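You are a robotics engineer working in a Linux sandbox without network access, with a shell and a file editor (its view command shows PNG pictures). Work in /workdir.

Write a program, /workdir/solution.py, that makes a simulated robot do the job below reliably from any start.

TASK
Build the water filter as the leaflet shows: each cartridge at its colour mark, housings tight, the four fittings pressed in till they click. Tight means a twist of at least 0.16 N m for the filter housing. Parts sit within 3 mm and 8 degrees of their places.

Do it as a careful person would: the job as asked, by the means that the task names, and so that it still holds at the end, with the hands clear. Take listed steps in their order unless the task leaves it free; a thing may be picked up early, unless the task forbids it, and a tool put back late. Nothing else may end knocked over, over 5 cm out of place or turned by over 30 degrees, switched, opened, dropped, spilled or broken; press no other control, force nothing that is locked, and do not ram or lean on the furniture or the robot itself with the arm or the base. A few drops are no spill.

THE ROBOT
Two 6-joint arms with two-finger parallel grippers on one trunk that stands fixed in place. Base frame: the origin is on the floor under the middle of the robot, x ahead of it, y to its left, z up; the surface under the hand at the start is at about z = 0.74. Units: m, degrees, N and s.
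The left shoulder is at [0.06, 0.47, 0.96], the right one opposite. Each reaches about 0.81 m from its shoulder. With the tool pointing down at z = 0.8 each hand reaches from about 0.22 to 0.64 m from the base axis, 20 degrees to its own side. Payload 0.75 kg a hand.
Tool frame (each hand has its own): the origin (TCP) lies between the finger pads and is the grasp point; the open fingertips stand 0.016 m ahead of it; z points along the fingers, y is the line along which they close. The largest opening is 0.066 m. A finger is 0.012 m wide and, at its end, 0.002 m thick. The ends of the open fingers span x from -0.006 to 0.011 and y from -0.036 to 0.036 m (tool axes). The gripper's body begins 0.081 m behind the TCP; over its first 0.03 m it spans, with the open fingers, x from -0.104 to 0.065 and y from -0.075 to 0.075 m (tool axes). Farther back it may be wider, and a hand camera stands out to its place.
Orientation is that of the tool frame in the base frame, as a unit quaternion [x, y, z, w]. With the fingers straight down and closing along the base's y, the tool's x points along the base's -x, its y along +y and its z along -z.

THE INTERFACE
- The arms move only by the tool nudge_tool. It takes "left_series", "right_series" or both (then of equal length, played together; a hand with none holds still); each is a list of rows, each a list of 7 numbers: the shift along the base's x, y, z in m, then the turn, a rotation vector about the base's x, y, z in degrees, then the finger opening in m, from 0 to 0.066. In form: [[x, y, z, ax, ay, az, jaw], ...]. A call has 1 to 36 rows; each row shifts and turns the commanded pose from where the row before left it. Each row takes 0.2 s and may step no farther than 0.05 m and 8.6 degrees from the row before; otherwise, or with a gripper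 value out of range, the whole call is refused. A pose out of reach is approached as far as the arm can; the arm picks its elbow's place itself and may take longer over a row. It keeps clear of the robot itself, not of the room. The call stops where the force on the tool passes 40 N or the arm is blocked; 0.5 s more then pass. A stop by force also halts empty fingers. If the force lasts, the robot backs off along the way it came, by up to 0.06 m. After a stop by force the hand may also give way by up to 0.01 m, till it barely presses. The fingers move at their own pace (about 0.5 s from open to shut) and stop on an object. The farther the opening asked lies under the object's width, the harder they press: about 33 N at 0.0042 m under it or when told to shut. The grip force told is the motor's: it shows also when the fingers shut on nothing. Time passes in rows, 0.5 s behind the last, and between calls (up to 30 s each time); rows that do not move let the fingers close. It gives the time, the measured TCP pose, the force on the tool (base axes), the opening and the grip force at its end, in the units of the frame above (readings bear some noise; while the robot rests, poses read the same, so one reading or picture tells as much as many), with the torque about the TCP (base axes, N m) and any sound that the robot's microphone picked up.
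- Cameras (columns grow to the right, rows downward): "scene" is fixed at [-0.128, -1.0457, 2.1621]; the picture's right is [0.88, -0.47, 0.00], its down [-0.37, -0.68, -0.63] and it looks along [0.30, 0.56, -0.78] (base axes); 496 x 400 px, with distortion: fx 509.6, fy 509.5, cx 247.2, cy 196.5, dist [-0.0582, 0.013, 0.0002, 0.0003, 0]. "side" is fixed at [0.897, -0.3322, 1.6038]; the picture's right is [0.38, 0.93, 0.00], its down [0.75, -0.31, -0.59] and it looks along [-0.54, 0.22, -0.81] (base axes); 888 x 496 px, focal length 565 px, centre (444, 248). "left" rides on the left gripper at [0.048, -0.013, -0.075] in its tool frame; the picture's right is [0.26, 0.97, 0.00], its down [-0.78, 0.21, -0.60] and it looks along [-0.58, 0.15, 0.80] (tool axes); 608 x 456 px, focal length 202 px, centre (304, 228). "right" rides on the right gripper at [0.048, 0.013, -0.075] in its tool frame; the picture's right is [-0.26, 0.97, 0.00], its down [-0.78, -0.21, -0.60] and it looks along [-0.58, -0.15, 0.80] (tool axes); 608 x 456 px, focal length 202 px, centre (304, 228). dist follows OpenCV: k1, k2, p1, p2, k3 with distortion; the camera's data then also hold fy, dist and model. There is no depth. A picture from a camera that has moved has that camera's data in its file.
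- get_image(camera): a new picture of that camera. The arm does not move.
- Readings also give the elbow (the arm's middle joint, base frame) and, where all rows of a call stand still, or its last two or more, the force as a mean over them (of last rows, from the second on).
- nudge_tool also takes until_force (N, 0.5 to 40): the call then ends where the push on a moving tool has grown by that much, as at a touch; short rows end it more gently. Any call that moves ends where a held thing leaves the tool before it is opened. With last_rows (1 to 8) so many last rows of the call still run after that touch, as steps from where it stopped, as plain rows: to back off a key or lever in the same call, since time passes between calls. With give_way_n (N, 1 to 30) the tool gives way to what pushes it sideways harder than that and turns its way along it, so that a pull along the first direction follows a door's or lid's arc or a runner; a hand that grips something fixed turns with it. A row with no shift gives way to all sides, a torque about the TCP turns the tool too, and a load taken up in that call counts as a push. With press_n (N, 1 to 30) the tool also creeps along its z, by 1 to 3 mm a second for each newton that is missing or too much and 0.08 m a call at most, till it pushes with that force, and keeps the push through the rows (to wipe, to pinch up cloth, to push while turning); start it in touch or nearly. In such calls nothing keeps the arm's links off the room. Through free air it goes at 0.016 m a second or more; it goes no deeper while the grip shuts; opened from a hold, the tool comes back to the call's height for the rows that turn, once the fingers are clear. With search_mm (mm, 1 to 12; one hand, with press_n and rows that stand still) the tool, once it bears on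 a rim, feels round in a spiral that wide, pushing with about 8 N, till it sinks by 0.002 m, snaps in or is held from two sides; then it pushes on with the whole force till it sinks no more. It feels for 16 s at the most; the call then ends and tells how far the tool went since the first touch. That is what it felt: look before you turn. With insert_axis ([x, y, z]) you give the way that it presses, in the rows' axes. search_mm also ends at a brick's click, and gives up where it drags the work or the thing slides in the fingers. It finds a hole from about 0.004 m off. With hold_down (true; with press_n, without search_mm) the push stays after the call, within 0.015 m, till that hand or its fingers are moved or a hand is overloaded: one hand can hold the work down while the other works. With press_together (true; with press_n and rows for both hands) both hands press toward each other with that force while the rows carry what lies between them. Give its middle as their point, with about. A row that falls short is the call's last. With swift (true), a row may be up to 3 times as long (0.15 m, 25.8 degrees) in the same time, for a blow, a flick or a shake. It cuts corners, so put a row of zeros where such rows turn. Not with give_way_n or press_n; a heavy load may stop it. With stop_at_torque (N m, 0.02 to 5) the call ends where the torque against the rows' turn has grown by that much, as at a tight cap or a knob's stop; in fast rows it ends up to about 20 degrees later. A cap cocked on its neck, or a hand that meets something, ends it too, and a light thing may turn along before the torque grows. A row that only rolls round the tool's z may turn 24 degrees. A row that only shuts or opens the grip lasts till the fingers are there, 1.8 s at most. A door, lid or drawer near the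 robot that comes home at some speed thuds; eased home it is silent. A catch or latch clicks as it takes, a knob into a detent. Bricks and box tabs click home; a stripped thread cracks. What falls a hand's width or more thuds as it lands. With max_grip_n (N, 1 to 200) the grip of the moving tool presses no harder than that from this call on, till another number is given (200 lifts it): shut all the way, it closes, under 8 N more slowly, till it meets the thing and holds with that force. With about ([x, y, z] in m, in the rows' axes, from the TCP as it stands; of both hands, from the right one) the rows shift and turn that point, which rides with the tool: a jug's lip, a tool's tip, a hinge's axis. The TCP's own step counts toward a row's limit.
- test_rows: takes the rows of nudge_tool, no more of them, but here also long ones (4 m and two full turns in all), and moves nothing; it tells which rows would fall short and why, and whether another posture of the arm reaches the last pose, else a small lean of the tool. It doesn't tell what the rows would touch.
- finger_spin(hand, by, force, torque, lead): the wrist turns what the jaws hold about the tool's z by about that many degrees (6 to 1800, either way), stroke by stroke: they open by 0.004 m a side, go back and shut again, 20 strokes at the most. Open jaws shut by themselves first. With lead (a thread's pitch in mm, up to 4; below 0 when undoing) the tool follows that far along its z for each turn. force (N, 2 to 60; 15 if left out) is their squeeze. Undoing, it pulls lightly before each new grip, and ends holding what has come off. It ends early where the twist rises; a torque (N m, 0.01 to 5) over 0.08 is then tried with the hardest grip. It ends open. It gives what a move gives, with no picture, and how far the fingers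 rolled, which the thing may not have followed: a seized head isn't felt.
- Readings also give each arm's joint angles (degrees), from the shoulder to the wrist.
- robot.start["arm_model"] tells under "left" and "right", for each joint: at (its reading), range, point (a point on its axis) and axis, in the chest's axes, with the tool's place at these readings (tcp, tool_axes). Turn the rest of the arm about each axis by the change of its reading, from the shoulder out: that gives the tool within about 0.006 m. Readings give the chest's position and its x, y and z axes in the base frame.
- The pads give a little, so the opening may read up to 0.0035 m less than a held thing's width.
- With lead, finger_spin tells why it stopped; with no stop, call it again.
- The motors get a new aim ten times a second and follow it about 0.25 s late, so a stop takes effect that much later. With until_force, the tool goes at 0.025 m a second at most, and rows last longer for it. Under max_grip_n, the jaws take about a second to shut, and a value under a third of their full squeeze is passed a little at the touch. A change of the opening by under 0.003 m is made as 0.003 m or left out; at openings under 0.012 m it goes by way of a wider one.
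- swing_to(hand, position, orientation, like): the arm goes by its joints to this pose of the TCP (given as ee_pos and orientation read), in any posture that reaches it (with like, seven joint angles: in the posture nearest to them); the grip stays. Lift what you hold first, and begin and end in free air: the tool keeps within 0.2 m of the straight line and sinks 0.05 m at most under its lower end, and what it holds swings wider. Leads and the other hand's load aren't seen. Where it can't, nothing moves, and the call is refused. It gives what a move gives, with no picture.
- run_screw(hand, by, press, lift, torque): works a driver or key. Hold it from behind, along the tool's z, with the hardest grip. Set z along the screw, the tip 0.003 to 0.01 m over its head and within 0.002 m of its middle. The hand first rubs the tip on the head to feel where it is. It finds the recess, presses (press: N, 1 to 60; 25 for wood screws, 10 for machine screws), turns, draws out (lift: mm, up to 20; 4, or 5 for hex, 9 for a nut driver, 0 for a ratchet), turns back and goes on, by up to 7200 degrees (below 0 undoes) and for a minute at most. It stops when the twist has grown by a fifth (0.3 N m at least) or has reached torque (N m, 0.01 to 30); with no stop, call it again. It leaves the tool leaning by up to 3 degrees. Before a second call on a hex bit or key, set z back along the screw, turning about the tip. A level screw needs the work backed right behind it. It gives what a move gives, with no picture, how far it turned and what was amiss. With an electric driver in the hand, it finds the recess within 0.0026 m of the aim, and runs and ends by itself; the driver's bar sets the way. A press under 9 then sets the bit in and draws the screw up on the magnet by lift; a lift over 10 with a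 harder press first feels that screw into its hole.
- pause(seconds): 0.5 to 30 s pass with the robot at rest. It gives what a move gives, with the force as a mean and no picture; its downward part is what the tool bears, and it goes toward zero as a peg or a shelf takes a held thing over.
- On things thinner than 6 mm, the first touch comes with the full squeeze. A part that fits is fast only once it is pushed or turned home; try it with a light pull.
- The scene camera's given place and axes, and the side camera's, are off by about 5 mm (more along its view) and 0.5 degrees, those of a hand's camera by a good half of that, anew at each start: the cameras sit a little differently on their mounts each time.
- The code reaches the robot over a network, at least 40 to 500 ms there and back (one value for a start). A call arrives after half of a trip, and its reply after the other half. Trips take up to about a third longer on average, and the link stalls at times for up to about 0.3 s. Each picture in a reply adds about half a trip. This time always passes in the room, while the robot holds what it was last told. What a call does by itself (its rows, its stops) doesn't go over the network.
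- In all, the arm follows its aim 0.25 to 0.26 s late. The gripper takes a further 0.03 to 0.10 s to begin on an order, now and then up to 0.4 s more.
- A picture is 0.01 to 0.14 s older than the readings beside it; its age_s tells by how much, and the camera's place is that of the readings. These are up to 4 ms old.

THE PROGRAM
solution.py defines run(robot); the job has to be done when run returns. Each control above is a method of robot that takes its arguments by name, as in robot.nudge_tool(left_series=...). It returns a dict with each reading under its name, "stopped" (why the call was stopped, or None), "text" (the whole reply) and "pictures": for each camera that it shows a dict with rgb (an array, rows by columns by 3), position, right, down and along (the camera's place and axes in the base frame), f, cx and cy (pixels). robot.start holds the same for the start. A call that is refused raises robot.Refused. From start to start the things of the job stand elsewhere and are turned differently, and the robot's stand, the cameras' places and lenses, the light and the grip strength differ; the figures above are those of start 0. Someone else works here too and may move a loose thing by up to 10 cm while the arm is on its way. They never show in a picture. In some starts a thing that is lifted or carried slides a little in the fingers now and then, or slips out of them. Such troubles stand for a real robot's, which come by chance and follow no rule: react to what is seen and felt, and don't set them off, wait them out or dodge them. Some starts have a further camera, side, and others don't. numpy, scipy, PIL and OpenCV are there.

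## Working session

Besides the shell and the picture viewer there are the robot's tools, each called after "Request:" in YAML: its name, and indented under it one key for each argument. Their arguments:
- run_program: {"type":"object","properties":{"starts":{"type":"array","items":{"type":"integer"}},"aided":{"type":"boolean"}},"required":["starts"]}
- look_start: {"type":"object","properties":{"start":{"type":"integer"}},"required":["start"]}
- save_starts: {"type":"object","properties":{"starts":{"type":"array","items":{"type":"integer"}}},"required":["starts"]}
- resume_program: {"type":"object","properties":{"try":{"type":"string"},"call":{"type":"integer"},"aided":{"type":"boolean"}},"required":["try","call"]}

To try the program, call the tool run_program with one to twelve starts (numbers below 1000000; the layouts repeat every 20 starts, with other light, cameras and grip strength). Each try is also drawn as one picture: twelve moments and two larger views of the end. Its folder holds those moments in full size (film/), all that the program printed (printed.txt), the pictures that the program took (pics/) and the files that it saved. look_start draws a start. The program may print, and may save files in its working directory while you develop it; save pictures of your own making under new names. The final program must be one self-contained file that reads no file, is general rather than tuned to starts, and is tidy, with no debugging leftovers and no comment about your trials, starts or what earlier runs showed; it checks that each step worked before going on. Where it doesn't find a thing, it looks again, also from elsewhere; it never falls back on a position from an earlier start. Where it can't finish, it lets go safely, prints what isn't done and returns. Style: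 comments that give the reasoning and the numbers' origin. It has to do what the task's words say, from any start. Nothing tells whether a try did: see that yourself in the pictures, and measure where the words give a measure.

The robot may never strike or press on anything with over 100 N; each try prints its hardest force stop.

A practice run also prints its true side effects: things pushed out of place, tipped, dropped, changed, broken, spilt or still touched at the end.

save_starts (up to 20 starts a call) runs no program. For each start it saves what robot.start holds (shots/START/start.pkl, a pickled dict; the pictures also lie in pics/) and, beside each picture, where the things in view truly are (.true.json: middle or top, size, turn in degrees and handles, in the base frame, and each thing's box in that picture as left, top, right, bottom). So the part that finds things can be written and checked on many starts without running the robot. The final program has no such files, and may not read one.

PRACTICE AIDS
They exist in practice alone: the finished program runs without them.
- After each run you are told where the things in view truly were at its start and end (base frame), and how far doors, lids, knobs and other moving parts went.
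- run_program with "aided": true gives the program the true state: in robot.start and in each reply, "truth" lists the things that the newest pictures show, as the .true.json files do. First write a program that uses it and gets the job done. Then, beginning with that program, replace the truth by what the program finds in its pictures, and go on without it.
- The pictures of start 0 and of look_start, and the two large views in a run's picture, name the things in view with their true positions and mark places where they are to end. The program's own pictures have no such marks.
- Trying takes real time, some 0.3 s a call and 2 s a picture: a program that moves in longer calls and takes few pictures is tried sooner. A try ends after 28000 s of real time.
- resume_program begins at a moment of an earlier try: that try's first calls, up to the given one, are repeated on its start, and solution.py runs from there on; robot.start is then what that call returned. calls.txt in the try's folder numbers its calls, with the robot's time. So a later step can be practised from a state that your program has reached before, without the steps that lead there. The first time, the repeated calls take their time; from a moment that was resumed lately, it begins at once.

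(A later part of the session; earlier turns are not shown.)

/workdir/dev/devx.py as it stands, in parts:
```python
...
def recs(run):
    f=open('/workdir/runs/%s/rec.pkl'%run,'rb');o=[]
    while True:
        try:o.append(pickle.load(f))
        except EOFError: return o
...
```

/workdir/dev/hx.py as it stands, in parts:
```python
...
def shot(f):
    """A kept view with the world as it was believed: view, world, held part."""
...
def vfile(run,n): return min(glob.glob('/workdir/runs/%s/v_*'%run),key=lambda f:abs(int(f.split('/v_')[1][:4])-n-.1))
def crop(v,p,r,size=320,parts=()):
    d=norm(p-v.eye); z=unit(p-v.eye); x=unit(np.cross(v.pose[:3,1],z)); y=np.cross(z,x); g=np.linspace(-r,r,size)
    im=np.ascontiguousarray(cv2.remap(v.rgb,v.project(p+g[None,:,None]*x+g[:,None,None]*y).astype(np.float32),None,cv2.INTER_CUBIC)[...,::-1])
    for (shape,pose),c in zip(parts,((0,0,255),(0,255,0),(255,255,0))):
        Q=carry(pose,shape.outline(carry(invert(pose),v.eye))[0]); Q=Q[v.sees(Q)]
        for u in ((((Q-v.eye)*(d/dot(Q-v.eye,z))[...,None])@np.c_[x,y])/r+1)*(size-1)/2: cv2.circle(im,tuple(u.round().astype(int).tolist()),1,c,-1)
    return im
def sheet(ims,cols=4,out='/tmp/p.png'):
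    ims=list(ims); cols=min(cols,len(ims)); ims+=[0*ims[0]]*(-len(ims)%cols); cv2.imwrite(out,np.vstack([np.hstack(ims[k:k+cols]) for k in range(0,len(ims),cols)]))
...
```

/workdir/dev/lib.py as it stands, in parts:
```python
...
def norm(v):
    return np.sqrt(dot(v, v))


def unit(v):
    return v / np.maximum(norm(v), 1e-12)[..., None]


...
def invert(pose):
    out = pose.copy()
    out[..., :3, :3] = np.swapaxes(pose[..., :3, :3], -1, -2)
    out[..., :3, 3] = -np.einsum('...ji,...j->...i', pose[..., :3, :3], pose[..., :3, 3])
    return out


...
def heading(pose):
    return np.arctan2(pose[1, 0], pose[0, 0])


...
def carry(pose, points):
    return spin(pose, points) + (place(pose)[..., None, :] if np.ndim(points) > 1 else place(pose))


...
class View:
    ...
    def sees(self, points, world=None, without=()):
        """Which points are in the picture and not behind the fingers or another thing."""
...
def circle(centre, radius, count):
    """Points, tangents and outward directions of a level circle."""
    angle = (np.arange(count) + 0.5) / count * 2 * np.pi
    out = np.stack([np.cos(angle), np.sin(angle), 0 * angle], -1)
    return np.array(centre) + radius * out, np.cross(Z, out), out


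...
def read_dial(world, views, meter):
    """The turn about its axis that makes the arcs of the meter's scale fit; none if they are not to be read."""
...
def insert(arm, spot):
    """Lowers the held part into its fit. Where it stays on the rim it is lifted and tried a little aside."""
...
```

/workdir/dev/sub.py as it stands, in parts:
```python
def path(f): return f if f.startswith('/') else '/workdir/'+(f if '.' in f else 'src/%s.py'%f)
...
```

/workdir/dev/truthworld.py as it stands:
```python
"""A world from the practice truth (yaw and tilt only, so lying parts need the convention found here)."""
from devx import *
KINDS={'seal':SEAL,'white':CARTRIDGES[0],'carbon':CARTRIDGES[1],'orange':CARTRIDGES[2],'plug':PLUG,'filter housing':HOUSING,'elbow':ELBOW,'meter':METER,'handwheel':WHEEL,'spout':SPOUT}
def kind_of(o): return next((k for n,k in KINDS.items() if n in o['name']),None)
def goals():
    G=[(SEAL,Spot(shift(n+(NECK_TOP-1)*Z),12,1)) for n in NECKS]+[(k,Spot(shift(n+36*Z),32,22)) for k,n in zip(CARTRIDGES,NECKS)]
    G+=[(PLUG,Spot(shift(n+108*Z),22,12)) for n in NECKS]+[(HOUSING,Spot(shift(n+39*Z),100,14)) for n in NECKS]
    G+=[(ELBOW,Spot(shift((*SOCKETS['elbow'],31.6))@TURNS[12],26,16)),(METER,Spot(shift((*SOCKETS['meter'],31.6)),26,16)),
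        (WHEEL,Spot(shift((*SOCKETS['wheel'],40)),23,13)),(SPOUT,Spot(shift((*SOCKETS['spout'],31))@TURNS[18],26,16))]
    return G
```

```bash
cd /workdir; cat > /tmp/a.py <<'EOF'
import sys; sys.path.insert(0,'/workdir/dev')
from hx import *
import hx
ims=[]
for run,ns in (('035_start135',(441,445,448,454)),('035_start137',(688,693,695,701))):
  for n in ns:
    v,W,_=shot(vfile(run,n)); p=next(p for p in W.parts if p.kind is METER)
    p.oriented=False; r=read_dial(W,[v],p); eye=carry(invert(p.pose),v.eye)-36*Z
    ring = circle((0, 0, 36.1), 10.7, 180)[0]
    print(run,n,'legible',p.oriented,'turn %.0f'%(heading(r)/DEG),'cos %.2f dist %.0f seen %.2f'%(unit(eye)[2],norm(eye),v.sees(carry(p.pose,ring),W,[p]).mean()))
    ims.append(crop(v,carry(p.pose,30*Z),32,300,parts=[(p.shape,p.pose)]))
sheet(ims,4)
R=recs('035_start131')
for n,kw,r,k in R[226:238]:
    if 'right_ee_pos' in r: print(k,n,len(kw.get('right_series',[])),np.array(r['right_ee_pos'])*1000,r['right_contact_force'],r['right_wrist_torque'],r['right_joint angles'],r['right_grip_width'])
EOF
python3 /tmp/a.py
```

```text
035_start135 441 legible False turn 0 cos 0.11 dist 131 seen 1.00
035_start135 445 legible False turn 0 cos -0.06 dist 101 seen 1.00
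035_start135 448 legible False turn 0 cos -0.06 dist 101 seen 0.00
035_start135 454 legible False turn 0 cos -0.04 dist 101 seen 0.00
035_start137 688 legible False turn 0 cos 0.11 dist 126 seen 0.00
035_start137 693 legible False turn 0 cos -0.03 dist 96 seen 0.00
035_start137 695 legible False turn 0 cos -0.05 dist 96 seen 0.00
035_start137 701 legible False turn 0 cos -0.03 dist 96 seen 0.00
227 nudge_tool 7 [411.5 122.4 799.1] [1.1, 1.4, 1.4] [0.02, 0.04, 0.06] [65.8, 57.7, 0.0, 70.1, -111.1, 24.7, 122.3] 0.0403
228 nudge_tool 10 [432.7 142.  779.7] [-4.0, -5.6, 3.2] [0.01, -0.04, -0.06] [64.6, 65.4, 0.0, 57.3, -99.9, 22.1, 109.6] 0.0403
229 nudge_tool 5 [432.8 141.7 778.7] [-2.5, -3.3, 1.4] [0.05, 0.03, 0.01] [64.6, 65.5, 0.0, 57.1, -99.4, 22.2, 109.2] 0.0403
230 nudge_tool 5 [432.8 142.4 778.5] [-0.6, 0.2, -2.3] [0.01, 0.0, -0.07] [64.6, 65.5, 0.0, 56.9, -98.3, 21.8, 108.0] 0.0403
231 nudge_tool 4 [433.7 141.8 779.7] [0.7, -0.3, -3.2] [0.05, 0.02, 0.04] [64.6, 65.5, 0.0, 56.9, -97.9, 22.2, 107.6] 0.0403
232 nudge_tool 3 [432.4 142.7 780.2] [0.6, 1.4, 0.0] [-0.01, -0.04, -0.14] [64.7, 65.5, 0.0, 56.8, -97.8, 22.1, 107.3] 0.0249
233 nudge_tool 7 [427.2 138.7 780.3] [11.6, 19.7, -14.9] [0.15, -0.14, -0.11] [64.8, 63.9, 0.0, 58.6, -92.6, 21.5, 101.8] 0.0249
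234 nudge_tool 8 [426.6 138.4 780.4] [8.2, 17.5, -13.1] [0.13, 0.01, 0.05] [64.8, 63.7, 0.0, 58.8, -92.0, 21.3, 101.1] 0.0249
235 nudge_tool 8 [426.6 138.3 780.5] [4.4, 10.1, -9.7] [0.03, -0.13, 0.08] [64.8, 63.6, 0.0, 59.0, -92.9, 21.2, 102.3] 0.0249
236 nudge_tool 8 [426.5 138.1 780.4] [4.7, 10.0, -10.9] [0.11, -0.06, 0.12] [64.8, 63.6, 0.0, 58.9, -91.2, 21.2, 100.7] 0.0249
237 nudge_tool 14 [405.7 117.8 797.1] [3.2, 5.7, -4.9] [-0.02, 0.06, 0.04] [65.9, 56.2, 0.0, 71.3, -104.0, 22.7, 115.0] 0.0397
```

View /tmp/p.png

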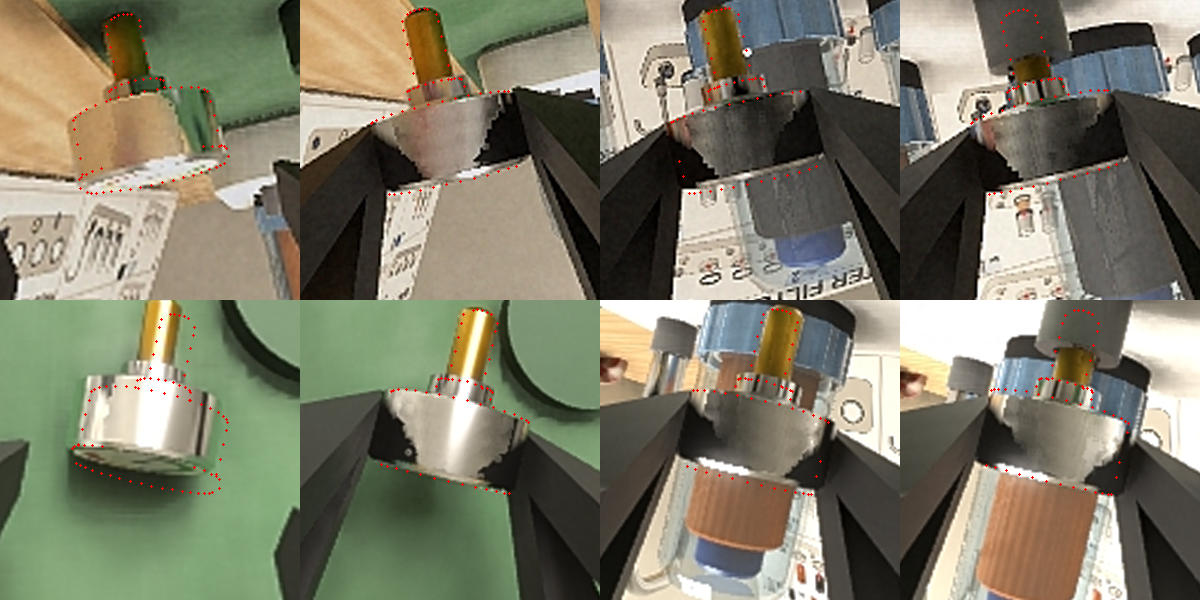

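```bash
cd /workdir; echo "-- 123"; sed -n '/STEP spo14/,$p' runs/035_start123/log.txt | grep -v 'LOW' | cut -c1-140 | head -64
```

```text
-- 123
#599 t1652 STEP spo14 [190.4 -338.9 70.8] tilt 4 wall 6225
#607 t1673    seek 4 q0.68 [183.2 -338.3 70.8] B[183.2 -338.3 70.8] t4 y-102
#607 t1673    seek 4 q0.43 [123.8 -285.3 73.0] B[123.8 -285.3 73.0] t0 y173
#611 t1687    seek 6 q0.69 [183.3 -338.3 70.8] B[183.3 -338.3 70.8] t4 y-101
#611 t1687    seek 6 q0.50 [210.6 -278.0 70.8] B[210.6 -278.0 70.8] t4 y53
#615 t1706    seek 8 q0.54 [183.3 -338.3 70.8] B[183.3 -338.3 70.8] t4 y-101
#615 t1706    seek 8 q0.30 [185.9 -158.9 105.7] B[185.9 -158.9 105.7] t1 y-124
#619 t1722    seek 10 q0.54 [183.3 -338.3 70.8] B[183.3 -338.3 70.8] t4 y-101
#619 t1722    seek 10 q0.18 [72.5 35.2 73.0] B[72.5 35.2 73.0] t0 y-152
#623 t1743    seek 12 q0.52 [183.3 -338.3 70.8] B[183.3 -338.3 70.8] t4 y-101
#623 t1743    seek 12 q0.13 [201.5 -394.2 73.0] B[201.5 -394.2 73.0] t0 y-37
#627 t1767    seek 14 q0.50 [183.3 -338.3 70.8] B[183.3 -338.3 70.8] t4 y-101
#627 t1767    seek 14 q0.27 [297.5 -45.1 1.4] B[297.5 -45.1 1.4] t91 y179
#631 t1789    seek 16 q0.50 [183.3 -338.3 70.8] B[183.3 -338.3 70.8] t4 y-101
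#631 t1789    seek 16 q0.16 [145.0 -379.9 72.9] B[145.0 -379.9 72.9] t0 y-101
#636 t1819    seek 18 q0.47 [183.3 -338.3 70.8] B[183.3 -338.3 70.8] t4 y-101
#636 t1819    seek 18 q0.17 [210.5 -526.6 62.0] B[210.5 -526.6 62.0] t1 y121
#642 t1855    seek 20 q0.47 [183.3 -338.3 70.8] B[183.3 -338.3 70.8] t4 y-101
#642 t1855    seek 20 q0.09 [157.3 -254.7 9.0] B[157.3 -254.7 9.0] t90 y64
#648 t1891    seek 22 q0.48 [170.0 -332.5 70.8] B[170.0 -332.5 70.8] t4 y-126
#648 t1891    seek 22 q0.07 [-76.5 540.3 62.0] B[-76.5 540.3 62.0] t0 y173
#652 t1919    seek 24 q0.48 [170.0 -332.5 70.8] B[170.0 -332.5 70.8] t4 y-126
#652 t1919    seek 4 q0.60 [183.7 -338.4 70.8] B[183.7 -338.4 70.8] t4 y-101
#652 t1919   hunted spout q0.60 [183.7 -338.4 70.8] B[183.7 -338.4 70.8] t4 y-101
#652 t1919  route spout 2.6 right row 158  
#655 t1944   confirm True 0.39 moved [0.0 0.0 0.0] B[183.7 -338.4 70.8] t4 y-101
#660 t1954   hold w8.7 lean 45 B[183.8 -338.0 70.8] t4 y-101
#663 t1958   inhand - at [187.7 -304.9 23.9] moved [0.0 0.0 0.0] B[182.1 -338.4 94.9] t4 y-101 w8.7
#663 t1958  route spout 0.8 right row 192  
#665 t1962   inhand - at [199.0 -131.8 66.8] moved [0.0 0.0 0.0] B[198.3 -161.0 139.9] t0 y-92 w8.7
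#668 t1968   push 1.5 err [1.6 0.0 8.1 -0.1 -0.6 0.2] B[202.9 -163.2 121.1] t1 y-93 Fz9.5 
#670 t1969   inhand - at [201.5 -134.0 48.4] moved [0.0 0.0 0.1] B[200.5 -163.2 121.4] t0 y-93 w8.7
#672 t1973   push 1.5 err [1.8 1.4 8.0 0.0 -0.5 0.2] B[203.0 -162.5 120.9] t0 y-93 Fz9.3 
#673 t1974 LATE
#673 t1974 END cpu 346 wall 7002
```

```bash
cd /workdir; echo "-- 137"; sed -n '/STEP elb12/,/DONE elb12/p' runs/035_start137/log.txt | grep -v 'LOW\|inhand\|seek\|let go' | cut -c1-125 | head -80; grep -h "route plug.*\[(" runs/035_start*/log.txt | cut -d' ' -f4- | cut -c1-60 | awk 'NR%2'
```

```text
-- 137
#454 t1305 STEP elb12 [254.6 -309.9 5.0] tilt 99 wall 4984
#454 t1305 TROUBLE no room to grasp the elbow
#454 t1305  make room for elbow
#454 t1305 TROUBLE no room to grasp the meter
#454 t1305  make room for meter
#454 t1305  route spout 2.0 right row 156  
#457 t1345   confirm True 0.30 moved [0.0 0.0 0.0] B[190.4 -338.9 70.8] t4 y-89
#459 t1350   hold w8.7 lean 43 B[190.5 -338.8 70.8] t4 y-89
#463 t1356  route spout 0.8 right row 156  
#469 t1368   push 1.5 err [0.9 0.8 8.7 0.3 -0.7 -0.0] B[228.6 -144.7 121.9] t1 y-25 Fz6.5 
#472 t1372   push 1.5 err [1.0 0.8 8.5 0.4 -0.5 0.0] B[228.9 -144.8 121.6] t1 y-24 Fz6.9 
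#476 t1379   push 1.5 err [-0.1 -1.3 -3.9 -0.3 0.6 -0.2] B[227.1 -146.1 108.9] t1 y-25 Fz1.4 
#478 t1381   push 1 err [-0.4 -0.3 0.8 -0.2 0.2 -0.1] B[227.5 -145.9 106.7] t0 y-25 Fz5.7 
#479 t1385  route meter 27.5 right row 807 [([45, -290, 0], 0), ([10, -196, 0], 0), ([81, 235, 16], 90)] 
#481 t1391   confirm True 0.47 moved [-0.2 -0.3 -0.0] B[258.0 -267.3 7.1] t1 y-180
#484 t1397   hold w30.2 lean 45 B[257.4 -266.7 7.1] t1 y-180
#486 t1399  route meter 25.8 right row 363 [([45, -290, 0], 0), ([10, -196, 0], 0), ([81, 235, 16], 90)] 
#492 t1414   push 1.5 err [-0.3 1.1 7.4 -0.2 -0.1 -0.0] B[44.7 -289.0 34.4] t0 y93 Fz11.7 
#496 t1419   push 1.5 err [0.4 1.5 8.1 0.3 -0.4 -0.1] B[45.6 -288.3 35.2] t1 y93 Fz10.6 
#498 t1423   push 1.5 err [0.0 1.2 7.3 0.1 -0.6 -0.0] B[44.5 -288.0 34.4] t1 y93 Fz12.1 
#502 t1429   push 1.5 err [0.4 1.1 8.0 0.2 -0.5 -0.4] B[45.7 -290.3 35.1] t1 y92 Fz10.5 
#505 t1434   push 1.5 err [-0.3 0.3 8.0 -0.4 -0.2 0.1] B[45.9 -288.4 35.1] t0 y93 Fz13.7 
#508 t1438   push 1.5 err [-0.3 2.0 1.8 0.4 -0.3 0.3] B[42.7 -288.2 28.9] t1 y93 Fz0.9 
#510 t1441   push 1 err [-2.3 1.7 1.9 0.4 0.3 -0.1] B[42.6 -288.2 19.9] t1 y93 Fz4.1 
#511 t1444  route meter 20.1 right row 311 [([10, -196, 0], 0), ([81, 235, 16], 90)] 
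#513 t1451   confirm True 0.59 moved [2.2 1.5 -1.5] B[47.2 -288.5 16.5] t5 y82
#513 t1451  route meter 20.1 right row 311 [([10, -196, 0], 0), ([81, 235, 16], 90)] 
#515 t1454   confirm True 0.56 moved [-0.9 -1.4 0.9] B[46.3 -289.8 17.5] t0 y82
#517 t1459   hold w30.2 lean 0 B[45.8 -289.6 17.4] t0 y82
#519 t1461  route meter 19.0 right row 311 [([10, -196, 0], 0), ([81, 235, 16], 90)] 
#524 t1471   push 1.5 err [-0.4 -0.5 -2.6 0.0 0.0 0.1] B[9.6 -195.9 24.5] t0 y30 Fz1.3 
#526 t1474   push 1 err [0.2 -0.2 0.4 -0.0 -0.1 -0.0] B[10.3 -195.7 18.4] t0 y30 Fz3.7 
#527 t1477  route meter 13.7 left row 812 [([81, 235, 16], 90)] 
#530 t1488   confirm True 0.65 moved [-0.6 0.8 1.7] B[9.5 -194.7 19.7] t0 y29
#533 t1494   hold w30.2 lean 45 B[9.6 -194.5 19.7] t0 y29
#535 t1496  route meter 12.2 left row 812 [([81, 235, 16], 90)] 
#538 t1507   push 1 err [-0.5 0.8 0.9 -0.2 0.1 -0.2] B[86.9 253.1 17.0] t90 y159 Fz2.9 
#539 t1510  route meter 4.5 left row 1198  
#541 t1516   confirm True 0.56 moved [-2.8 1.4 0.2] B[84.7 253.8 16.2] t90 y159
#544 t1522   hold w6.7 lean 45 B[84.5 253.9 16.2] t90 y159
#546 t1524  route meter 0.7 left row 1276  
#549 t1534   push 1 err [-0.4 0.1 2.3 0.0 -0.1 -0.2] B[71.4 -56.7 20.3] t180 y-125 Fz5.5 
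#550 t1538  route elbow 52.2 right row 434 [([36, -311, 14], 90), ([10, -196, 0], 0)] 2s
#553 t1551   confirm True 0.52 moved [1.3 -1.6 0.4] B[255.8 -311.5 5.4] t103 y41
#557 t1559   hold w6.7 lean 34 B[255.7 -311.6 5.3] t103 y41
#559 t1561  route elbow 20.5 right row 468 [([36, -311, 14], 90), ([10, -196, 0], 0)] 
#565 t1579   push 1 err [-1.1 -0.1 -1.0 -0.2 0.1 0.0] B[32.3 -333.0 13.1] t90 y-30 Fz2.0 
#566 t1583  route elbow 11.1 right row 163 [([10, -196, 0], 0)] 
#569 t1596   confirm False 0.00 moved [0.0 0.0 0.0] B[33.4 -332.9 8.0] t90 y-30
#573 t1605   hunted elbow q1.40 [27.9 -323.2 8.2] B[27.9 -323.2 8.2] t90 y-25
#573 t1605  route elbow 11.0 right row 163 [([10, -196, 0], 0)] 
#575 t1612   confirm True 0.83 moved [0.5 1.2 0.2] B[28.4 -322.1 8.3] t90 y-23
#581 t1623   hold w32.2 lean 45 B[29.6 -322.6 8.3] t90 y-23
#583 t1625  route elbow 8.5 right row 174 [([10, -196, 0], 0)] 
#588 t1638   push 1.5 err [1.9 0.2 0.5 0.1 -0.3 -0.1] B[10.2 -187.0 30.0] t0 y102 Fz2.4 
#590 t1641   push 1 err [1.7 0.2 1.5 0.2 -0.6 -0.2] B[10.1 -186.9 22.1] t1 y102 Fz2.6 
#591 t1644  route elbow 2.7 left row 78  
#594 t1655   confirm True 0.67 moved [-1.5 -0.1 -0.9] B[6.7 -187.3 19.6] t1 y109
#597 t1662   hold w14.6 lean 44 B[6.8 -187.2 19.6] t1 y109
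#602 t1674 TROUBLE the elbow does not come with the hand
#602 t1674  recover
#604 t1676 STEP elb12 [3.6 -181.6 27.6] tilt 3 wall 6107
#608 t1686   hunted elbow q1.34 [23.5 -171.0 8.1] B[23.5 -171.0 8.1] t90 y-179
#608 t1686  route elbow 18.8 left row 209 [([10, -196, 0], 0), ([10, -196, 0], 0)] 
#610 t1693   confirm True 0.92 moved [-0.3 -0.1 -0.1] B[23.2 -171.1 8.1] t90 y-179
#612 t1697   hold w32.1 lean 30 B[23.7 -171.1 8.1] t90 y-179
#614 t1699  route elbow 15.9 left row 163 [([10, -196, 0], 0), ([10, -196, 0], 0)] 
#618 t1711   push 1.5 err [-0.1 -2.2 6.7 -0.7 -0.2 -0.4] B[18.1 -195.6 36.3] t1 y16 Fz10.2 
#622 t1717   push 1.5 err [1.4 -1.5 7.0 -0.8 -0.3 0.2] B[19.7 -194.9 36.7] t1 y16 Fz9.1 
#625 t1722   push 1.5 err [-0.6 -1.7 3.3 -0.7 0.0 0.0] B[16.8 -194.4 32.9] t1 y16 Fz3.6 
#627 t1725   push 1 err [-1.3 -1.0 1.5 -0.3 0.0 -0.0] B[16.8 -194.3 22.1] t0 y16 Fz3.1 
#628 t1728  route elbow 9.7 right row 72 [([10, -196, 0], 0)] 
#631 t1739   confirm True 0.71 moved [-0.3 0.5 1.4] B[17.9 -192.6 21.9] t2 y15
#637 t1750   hold w14.8 lean 2 B[17.8 -192.3 21.9] t2 y15
#639 t1752  route elbow 8.1 right row 24 [([10, -196, 0], 0)] 
#646 t1765   push 1.5 err [0.5 0.5 6.1 -0.1 -0.1 0.1] B[9.2 -186.7 35.6] t0 y99 Fz10.7 
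#651 t1772   push 1.5 err [-0.4 0.5 -1.9 -0.2 0.1 0.1] B[8.2 -186.7 27.6] t0 y99 Fz1.6 
#653 t1775   push 1 err [-1.3 0.6 1.1 0.3 0.0 0.2] B[7.3 -186.4 21.6] t0 y99 Fz3.0 
#654 t1778  route elbow 2.7 left row 78  
#657 t1789   confirm True 0.77 moved [-0.5 1.1 -1.1] B[8.1 -186.0 19.4] t1 y100
route plug 19.5 left row 51 [([22, 165, 13], 90)] 
route plug 26.3 left row 68 [([85, 324, 13], 90), ([0, 190, 
route plug 15.6 left row 39 [([0, 190, 0], 0)] 
route plug 19.0 left row 69 [([47, 277, 13], 90)] 
route plug 15.9 left row 37 [([0, 321, 0], 0)] 
route plug 17.0 left row 35 [([0, 190, 0], 0)] 
route plug 26.7 left row 74 [([42, 161, 19], 90)] 2s
route plug 16.7 left row 35 [([0, 190, 0], 0)] 
route plug 16.4 left row 36 [([0, 190, 0], 0)] 
```

```bash
cd /workdir; ls; wc -l src/*.py; ls runs | tail -20
```

```text
bak
dev
pics
runs
shots
solution.py
src
start0
   150 src/a_base.py
   207 src/b_view.py
   145 src/c_shapes.py
   227 src/d_parts.py
   286 src/e_arm.py
   231 src/f_plan.py
   294 src/g_sight.py
   140 src/h_skills.py
   441 src/i_job.py
  2121 total
034_start105
034_start107
034_start109
034_start110
034_start111
034_start115
034_start117
034_start118
035_start122
035_start123
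035_start127
035_start129
035_start131
035_start133
035_start134
035_start135
035_start136
035_start137
035_start138
035_start139
```

```bash
cd /workdir; cat src/f_plan.py
```

```text
# ------------------------------------------------------------------ planning
class Blocked(Trouble):
    """There is no room for a part or the hand that takes it."""


class Spot:
    """A pose for a part; given a world, in the frame of its manifold.

    The part goes there straight down from lift above; the last depth of that way is a close fit. A seal
    also has to be tipped there, by at least so many degrees.
    """

    def __init__(self, pose, lift=28.0, depth=0.0, cost=0.0, world=None, tilt=0):
        self.local, self.lift, self.depth, self.cost, self.world, self.tilt = pose, lift, depth, cost, world, tilt

    @property
    def pose(self):
        return self.world.manifold @ self.local if self.world else self.local

    def tipped(self, tools, out, height, tilt):
        """Tool poses that hold a seal here, tipped down on the side away from the fingers, shifted that way, and raised."""
        far = unit(place(self.pose - tools @ shift(FINGERTIP)) * [1, 1, 0])
        return shift(out * far + height * Z) @ about(place(self.pose), np.cross(Z, far), tilt * DEG) @ tools

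    def hand_cost(self, world, arm, tools, jaw, back, part, leeway=0.0):
        cost = hand_cost(world, arm, tools, jaw, back, self.lift, [part], leeway)
        if self.tilt:
            cost += hand_cost(world, arm, self.tipped(tools, 2, 0, self.tilt), jaw, 0, self.lift, [part], leeway) / 2
        return cost


def hand_cost(world, arm, tools, jaw, back, lift, without, leeway=0.0):
    """What speaks against tool poses that are also backed off along the fingers and lifted; inf if one cannot be.

    Leeway gives up so many mm, and twice as many degrees, of the room that a plan keeps in hand.
    """
    shape = tools.shape[:-2]
    tools, jaw, back = tools.reshape(-1, 4, 4), np.broadcast_to(jaw, shape).ravel(), np.broadcast_to(back, shape).ravel()
    cost = np.full(len(tools), np.inf)
    left = np.nonzero(tools[:, 2, 2] < 0.1)[0]
    if len(left):
        left = left[slack(arm.joints(tools[left])) > -2 * leeway * DEG]
    if len(left):
        retreat = shift(-back[left, None] * Z)
        q = arm.joints(np.stack([tools[left], tools[left] @ retreat, shift(lift * Z) @ tools[left]]))
        room, swing = slack(q).min(0) + 2 * leeway * DEG, np.nan_to_num(np.abs(q - q[0])).max((0, 2))
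        cost[left] = np.where((room > 0) & (swing < 45 * DEG), (6 / (np.maximum(room, 0) / DEG + 4)) ** 2 + swing ** 2, np.inf)
        cost[left] += 0.5 * (1 + tools[left, 2, 2]) + 0.05 * q[0, :, 5] ** 2
    for share in (0, 0.3, 0.65, 1):
        left = np.nonzero(np.isfinite(cost))[0]
        if len(left):
            gap = arm.clearance(tools[left] @ shift(-share * back[left, None] * Z), jaw[left], without, 10) + leeway
            cost[left] += np.where(gap > 1, (1 if share == 0 else 0.3) * (5 / (np.maximum(gap, 1) + 1)) ** 2, np.inf)
    return cost.reshape(shape)


def grasp_costs(world, arm, part, spot, leeway=0.0):
    kind = part.kind
    tools = spot.pose @ kind.grasps
    return kind.cost[:, None] / 2 + spot.hand_cost(world, arm, tools, kind.jaw[:, None], kind.back[:, None], part, leeway)


def taking_costs(world, arm, part):
    """The same where the part lies now. There is no choice of place, so a tight grasp is only dear."""
    return np.minimum(grasp_costs(world, arm, part, Spot(part.pose)), 25 + grasp_costs(world, arm, part, Spot(part.pose), 2))


def placing_costs(world, arm, spot):
    """The same for the part that the arm holds, for each of its symmetric twins."""
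    kind = arm.part.kind
    tools = spot.pose @ kind.symmetry @ invert(arm.held)
    return spot.hand_cost(world, arm, tools, kind.jaw[arm.row], kind.back[arm.row], arm.part, 1.5)


def resting(world, shape, poses):
    """These poses, lowered till the shape touches the floor."""
    points = carry(poses, shape.feet)
    return shift((world.floor(points) - points[..., 2]).max(-1)[..., None] * Z) @ poses


def holder_spot(world, holder, yaw):
    x, y, tip, rim = holder
    return Spot(shift((x, y, tip)) @ yaw, rim - tip + 12, rim - tip, 2, world if tip else None)


def stopovers(world, part, rests=()):
    """Endless free places where a part can be left, to be taken anew."""
    kind, rng = part.kind, world.rng
    rests = [rest for rest in chain(kind.rests, rests) if rest[1] is not None]
    for _ in range(20000):
        yaw = turn(Z, rng.uniform(0, 2 * np.pi))
        if kind.holders and (not rests or rng.random() < 0.3):
            spot = holder_spot(world, kind.holders[rng.integers(len(kind.holders))], yaw)
            points = carry(spot.pose, kind.shape.skin[kind.shape.skin[:, 2] > spot.depth + 10])
        else:
            attitude, cost = rests[rng.integers(len(rests))]
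            at = rng.uniform(np.array(BOARD[0]) + 40, np.array(BOARD[1]) - 40)
            pose = resting(world, kind.shape, shift((*at, 0)) @ yaw @ attitude @ rng.choice(TURNS[:24 if kind.round else 1])
                           @ shift(-kind.shape.middle))
            low = carry(pose, kind.shape.middle)[2] < 20                # a low part may be let fall from under the fingertips
            drop = 6 * (low and rng.random() < 0.4)
            spot, points = Spot(shift(drop * Z) @ pose, cost=cost + drop), carry(pose, kind.shape.skin)
            if world.block(points, np.inf).min() < 15 or slab(points, BOARD, 0, np.inf).max() > -15:
                continue
        if world.distance(points, without=[part], ground=50).min() > 8:
            yield spot


def route(world, arms, part, goal, known=(), enough=8.0):
    """The cheapest chain of transfers to the goal: its cost, the first arm and grasp row, and the spots.

    Stopovers are drawn till a chain is good enough; what counts as good grows with their number.
    """
    holder = next((arm for arm in arms if arm.part is part), None)
    here = np.array([taking_costs(world, arm, part).min(1) for arm in arms])
    tables, hops, spots, first = [], np.zeros((0, 0)), [], []
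    if not (holder or np.isfinite(here).any()):
        raise Blocked(f'no room to grasp the {part.kind.name}')
    for spot in islice(chain([goal], known, stopovers(world, part)), 400):
        spots.append(spot)
        tables.append(np.array([grasp_costs(world, arm, part, spot).min(1) for arm in arms]))
        if not np.isfinite(tables[0]).any():
            break
        first.append(placing_costs(world, holder, spot).min() if holder else (here + tables[-1]).min())
        hops = np.pad(hops, (0, 1))
        hops[-1] = hops[:, -1] = (np.array(tables) + tables[-1]).min((1, 2))
        rest, onward = dijkstra(hops + [3 + spot.cost for spot in spots], indices=0, return_predecessors=True)
        total = rest + first
        if total.min() < enough + 0.35 * len(spots):
            order = [total.argmin()]
            arm, row = np.unravel_index((here + tables[order[0]]).argmin(), here.shape)
            while order[-1]:
                order.append(onward[order[-1]])
            return total.min(), holder or arms[arm], row, [spots[k] for k in order]
    raise Blocked(f'no way to carry the {part.kind.name} to its place')


def vantages(world, arms, target, without):
    """Arms and tool poses from which a hand camera looks down on a point: the best first, then from other sides."""
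    leans = turn(Y, np.pi - np.arange(0, 61, 15) * DEG)[:, None, None]
    tools = (shift(target) @ TURNS[::2, None, None, None] @ leans @ TURNS[::6, None]
             @ shift([(-35, 0, -distance) for distance in (95, 130, 170)])).reshape(-1, 4, 4)
    tools = tools[place(tools)[:, 2] > 120]                             # above parts whose place is not known
    sights = place(tools @ MOUNTS['left']) - target
    rays = unit(sights)
    hidden = world.distance(target + rays[:, None] * np.arange(30, 160, 10)[:, None], 0, without).min(1) < 5
    costs = np.array([0.3 * hand_cost(world, arm, tools, OPEN, 0, 0, []) + np.abs(arm.joints(tools) - arm.q) @ LEVERS / 1000
                      for arm in arms]) + 5 * hidden + 4 * (1 - rays[:, 2]) + norm(sights) / 60
    costs = np.nan_to_num(costs, nan=np.inf, posinf=np.inf)
    while np.isfinite(costs.min()):
        k, best = np.unravel_index(costs.argmin(), costs.shape)
        yield arms[k], tools[best]
        costs += 4 * (rays @ rays[best] > 0.85)


def best_stroke(world, arms, seat):
    """The arm, the grasp in the middle of the stroke, and the angle of the longest easy turn of a housing."""
    step, count = 7.5 * DEG, 48
    grasps = (turn(Z, step * np.arange(count)) @ shift(np.array([62, 80])[:, None] * Z)[:, None, None]
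              @ turn(Y, np.pi - np.arange(-75, 76, 5) * DEG)[:, None] @ shift(-PAD)).reshape(-1, count, 4, 4)
    options = []
    for arm in arms:
        tools = shift(4.5 * Z) @ seat.pose @ grasps
        costs, q = hand_cost(world, arm, tools, OPEN, 0, 4.5, []), arm.joints(tools)
        costs[np.abs(q - np.roll(q, 1, 1)).max(2) > 17 * DEG] = np.inf    # the wrist would flip
        worst = hand_cost(world, arm, tools, OPEN, 50, 0, [])
        for half in range(1, 15):
            worst = np.max([worst, np.roll(costs, half, 1), np.roll(costs, -half, 1)], axis=0)
            options.append((40 / half + worst.min(), arm, grasps.reshape(-1, 4, 4)[worst.argmin()], 2 * half * step))
    cost, *stroke = min(options, key=lambda option: option[0])
    if np.isinf(cost):
        raise Blocked('no room to turn the housing')
    return stroke


def best_tamp(world, arms, seal, seat):
    """The arm and the tool poses that press a hanging seal flat on the rim and rub it towards its high side.

    One fingertip stands on that side and one opposite; a single one would lever the ring over the other way.
    """
    axis, rim = seal.pose[:3, 2] * np.sign(seal.pose[2, 2]), place(seat.pose) + (NECK_TOP - DECK) * Z
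    high, leans = unit(-axis * [1, 1, 0]), np.arange(-60, 61, 15) * DEG
    corners = FINGERTIP + 4.5 * np.sign(leans)[:, None] * X               # a leaning tip touches with its lower corner
    hands = (TURNS[:, None] @ turn(Y, np.pi - leans) @ shift(-corners)).reshape(-1, 4, 4)
    tools = shift(rim + 10 * Z) @ hands
    costs = np.array([hand_cost(world, arm, tools, 50, 0, 25, [seal]) + np.abs(arm.joints(tools) - arm.q) @ LEVERS / 1000
                      for arm in arms])
    costs = np.nan_to_num(costs + 12 * (1 - np.abs(hands[:, :3, 1] @ high)), nan=np.inf, posinf=np.inf)
    if np.isinf(costs.min()):
        raise Blocked('no room to push the seal down')
    k, best = np.unravel_index(costs.argmin(), costs.shape)
    side = hands[best, :3, 1] * np.sign(hands[best, :3, 1] @ high)
    touch = seal.middle + 4 * axis + 25.5 * unit(side - side @ axis / axis[2] * Z) - 26 * side
    path = np.array([touch + 9 * Z, touch + 2 * Z, rim + 7.5 * Z - 0.5 * high, rim + 6 * Z + 3.5 * high, rim + 6 * Z, rim - 2 * Z])
    return arms[k], shift(path) @ hands[best]


def way(world, arm, goal):
    """Joint positions that take the hand, with the part it holds, to the goal: up as far as needed, over, down.

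    Where the hand is hemmed in, it first goes straight up or back.
    """
    if np.isnan(goal).any():
        raise Trouble(f'out of the {arm.name} arm\'s reach')
    raises = np.array([(0, -up, fold, 0, 0, 0) for up, fold in
                       ((0, 0), (5, 0), (10, 0), (10, 8), (17, 2), (20, 14), (27, 4), (36, 22), (45, 10))]) * DEG
    best, part = (np.inf, None), arm.part
    starts = arm.joints(np.array([shift(50 * Z) @ arm.tool(), arm.tool() @ shift(-50 * Z)]))
    pairs = sorted(product(raises, raises), key=lambda pair: -pair[0][1] - pair[1][1])
    for start, (first, last) in product([arm.q, *starts[slack(starts) > -4 * DEG]], pairs):
        if start is not arm.q and best[0] < 8:
            break
        corners = [arm.q, start, np.clip(start + first, LOW, HIGH), np.clip(goal + last, LOW, HIGH), goal]
        path = np.vstack([arm.q] + [np.linspace(a, b, int(np.abs(b - a) @ LEVERS / 22) + 2)[1:]
                                    for a, b in zip(corners, corners[1:])])
        tools = arm.tool(path)
        gap = arm.clearance(tools, arm.width if part else arm.jaw, [part], 22)
        if part:
            points = carry(tools @ arm.held, part.shape.skin[::3])
            gap = np.minimum(gap, world.distance(points, without=[part], limit=22).min(1))
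        # Fast moves stray by some millimetres and cut corners, so the room asked for grows away from the ends.
        gone = np.r_[0, np.cumsum(np.abs(np.diff(path, axis=0)) @ LEVERS)]
        wanted = np.minimum(np.minimum(gap[0] + 0.15 * gone, gap[-1] + 0.15 * (gone[-1] - gone)) - 2, 20)
        lack = (wanted - gap).max() + 100 * (gap.min() < min(gap[0], max(gap[-1], -2), 3) - 1)
        if lack < best[0]:
            best = lack, path[1:]
        if lack <= 0:
            break
    if best[0] > 100:
        raise Trouble('no free way for the arm')
    return best[1], 1.0 if best[0] <= 0 else 0.4
```

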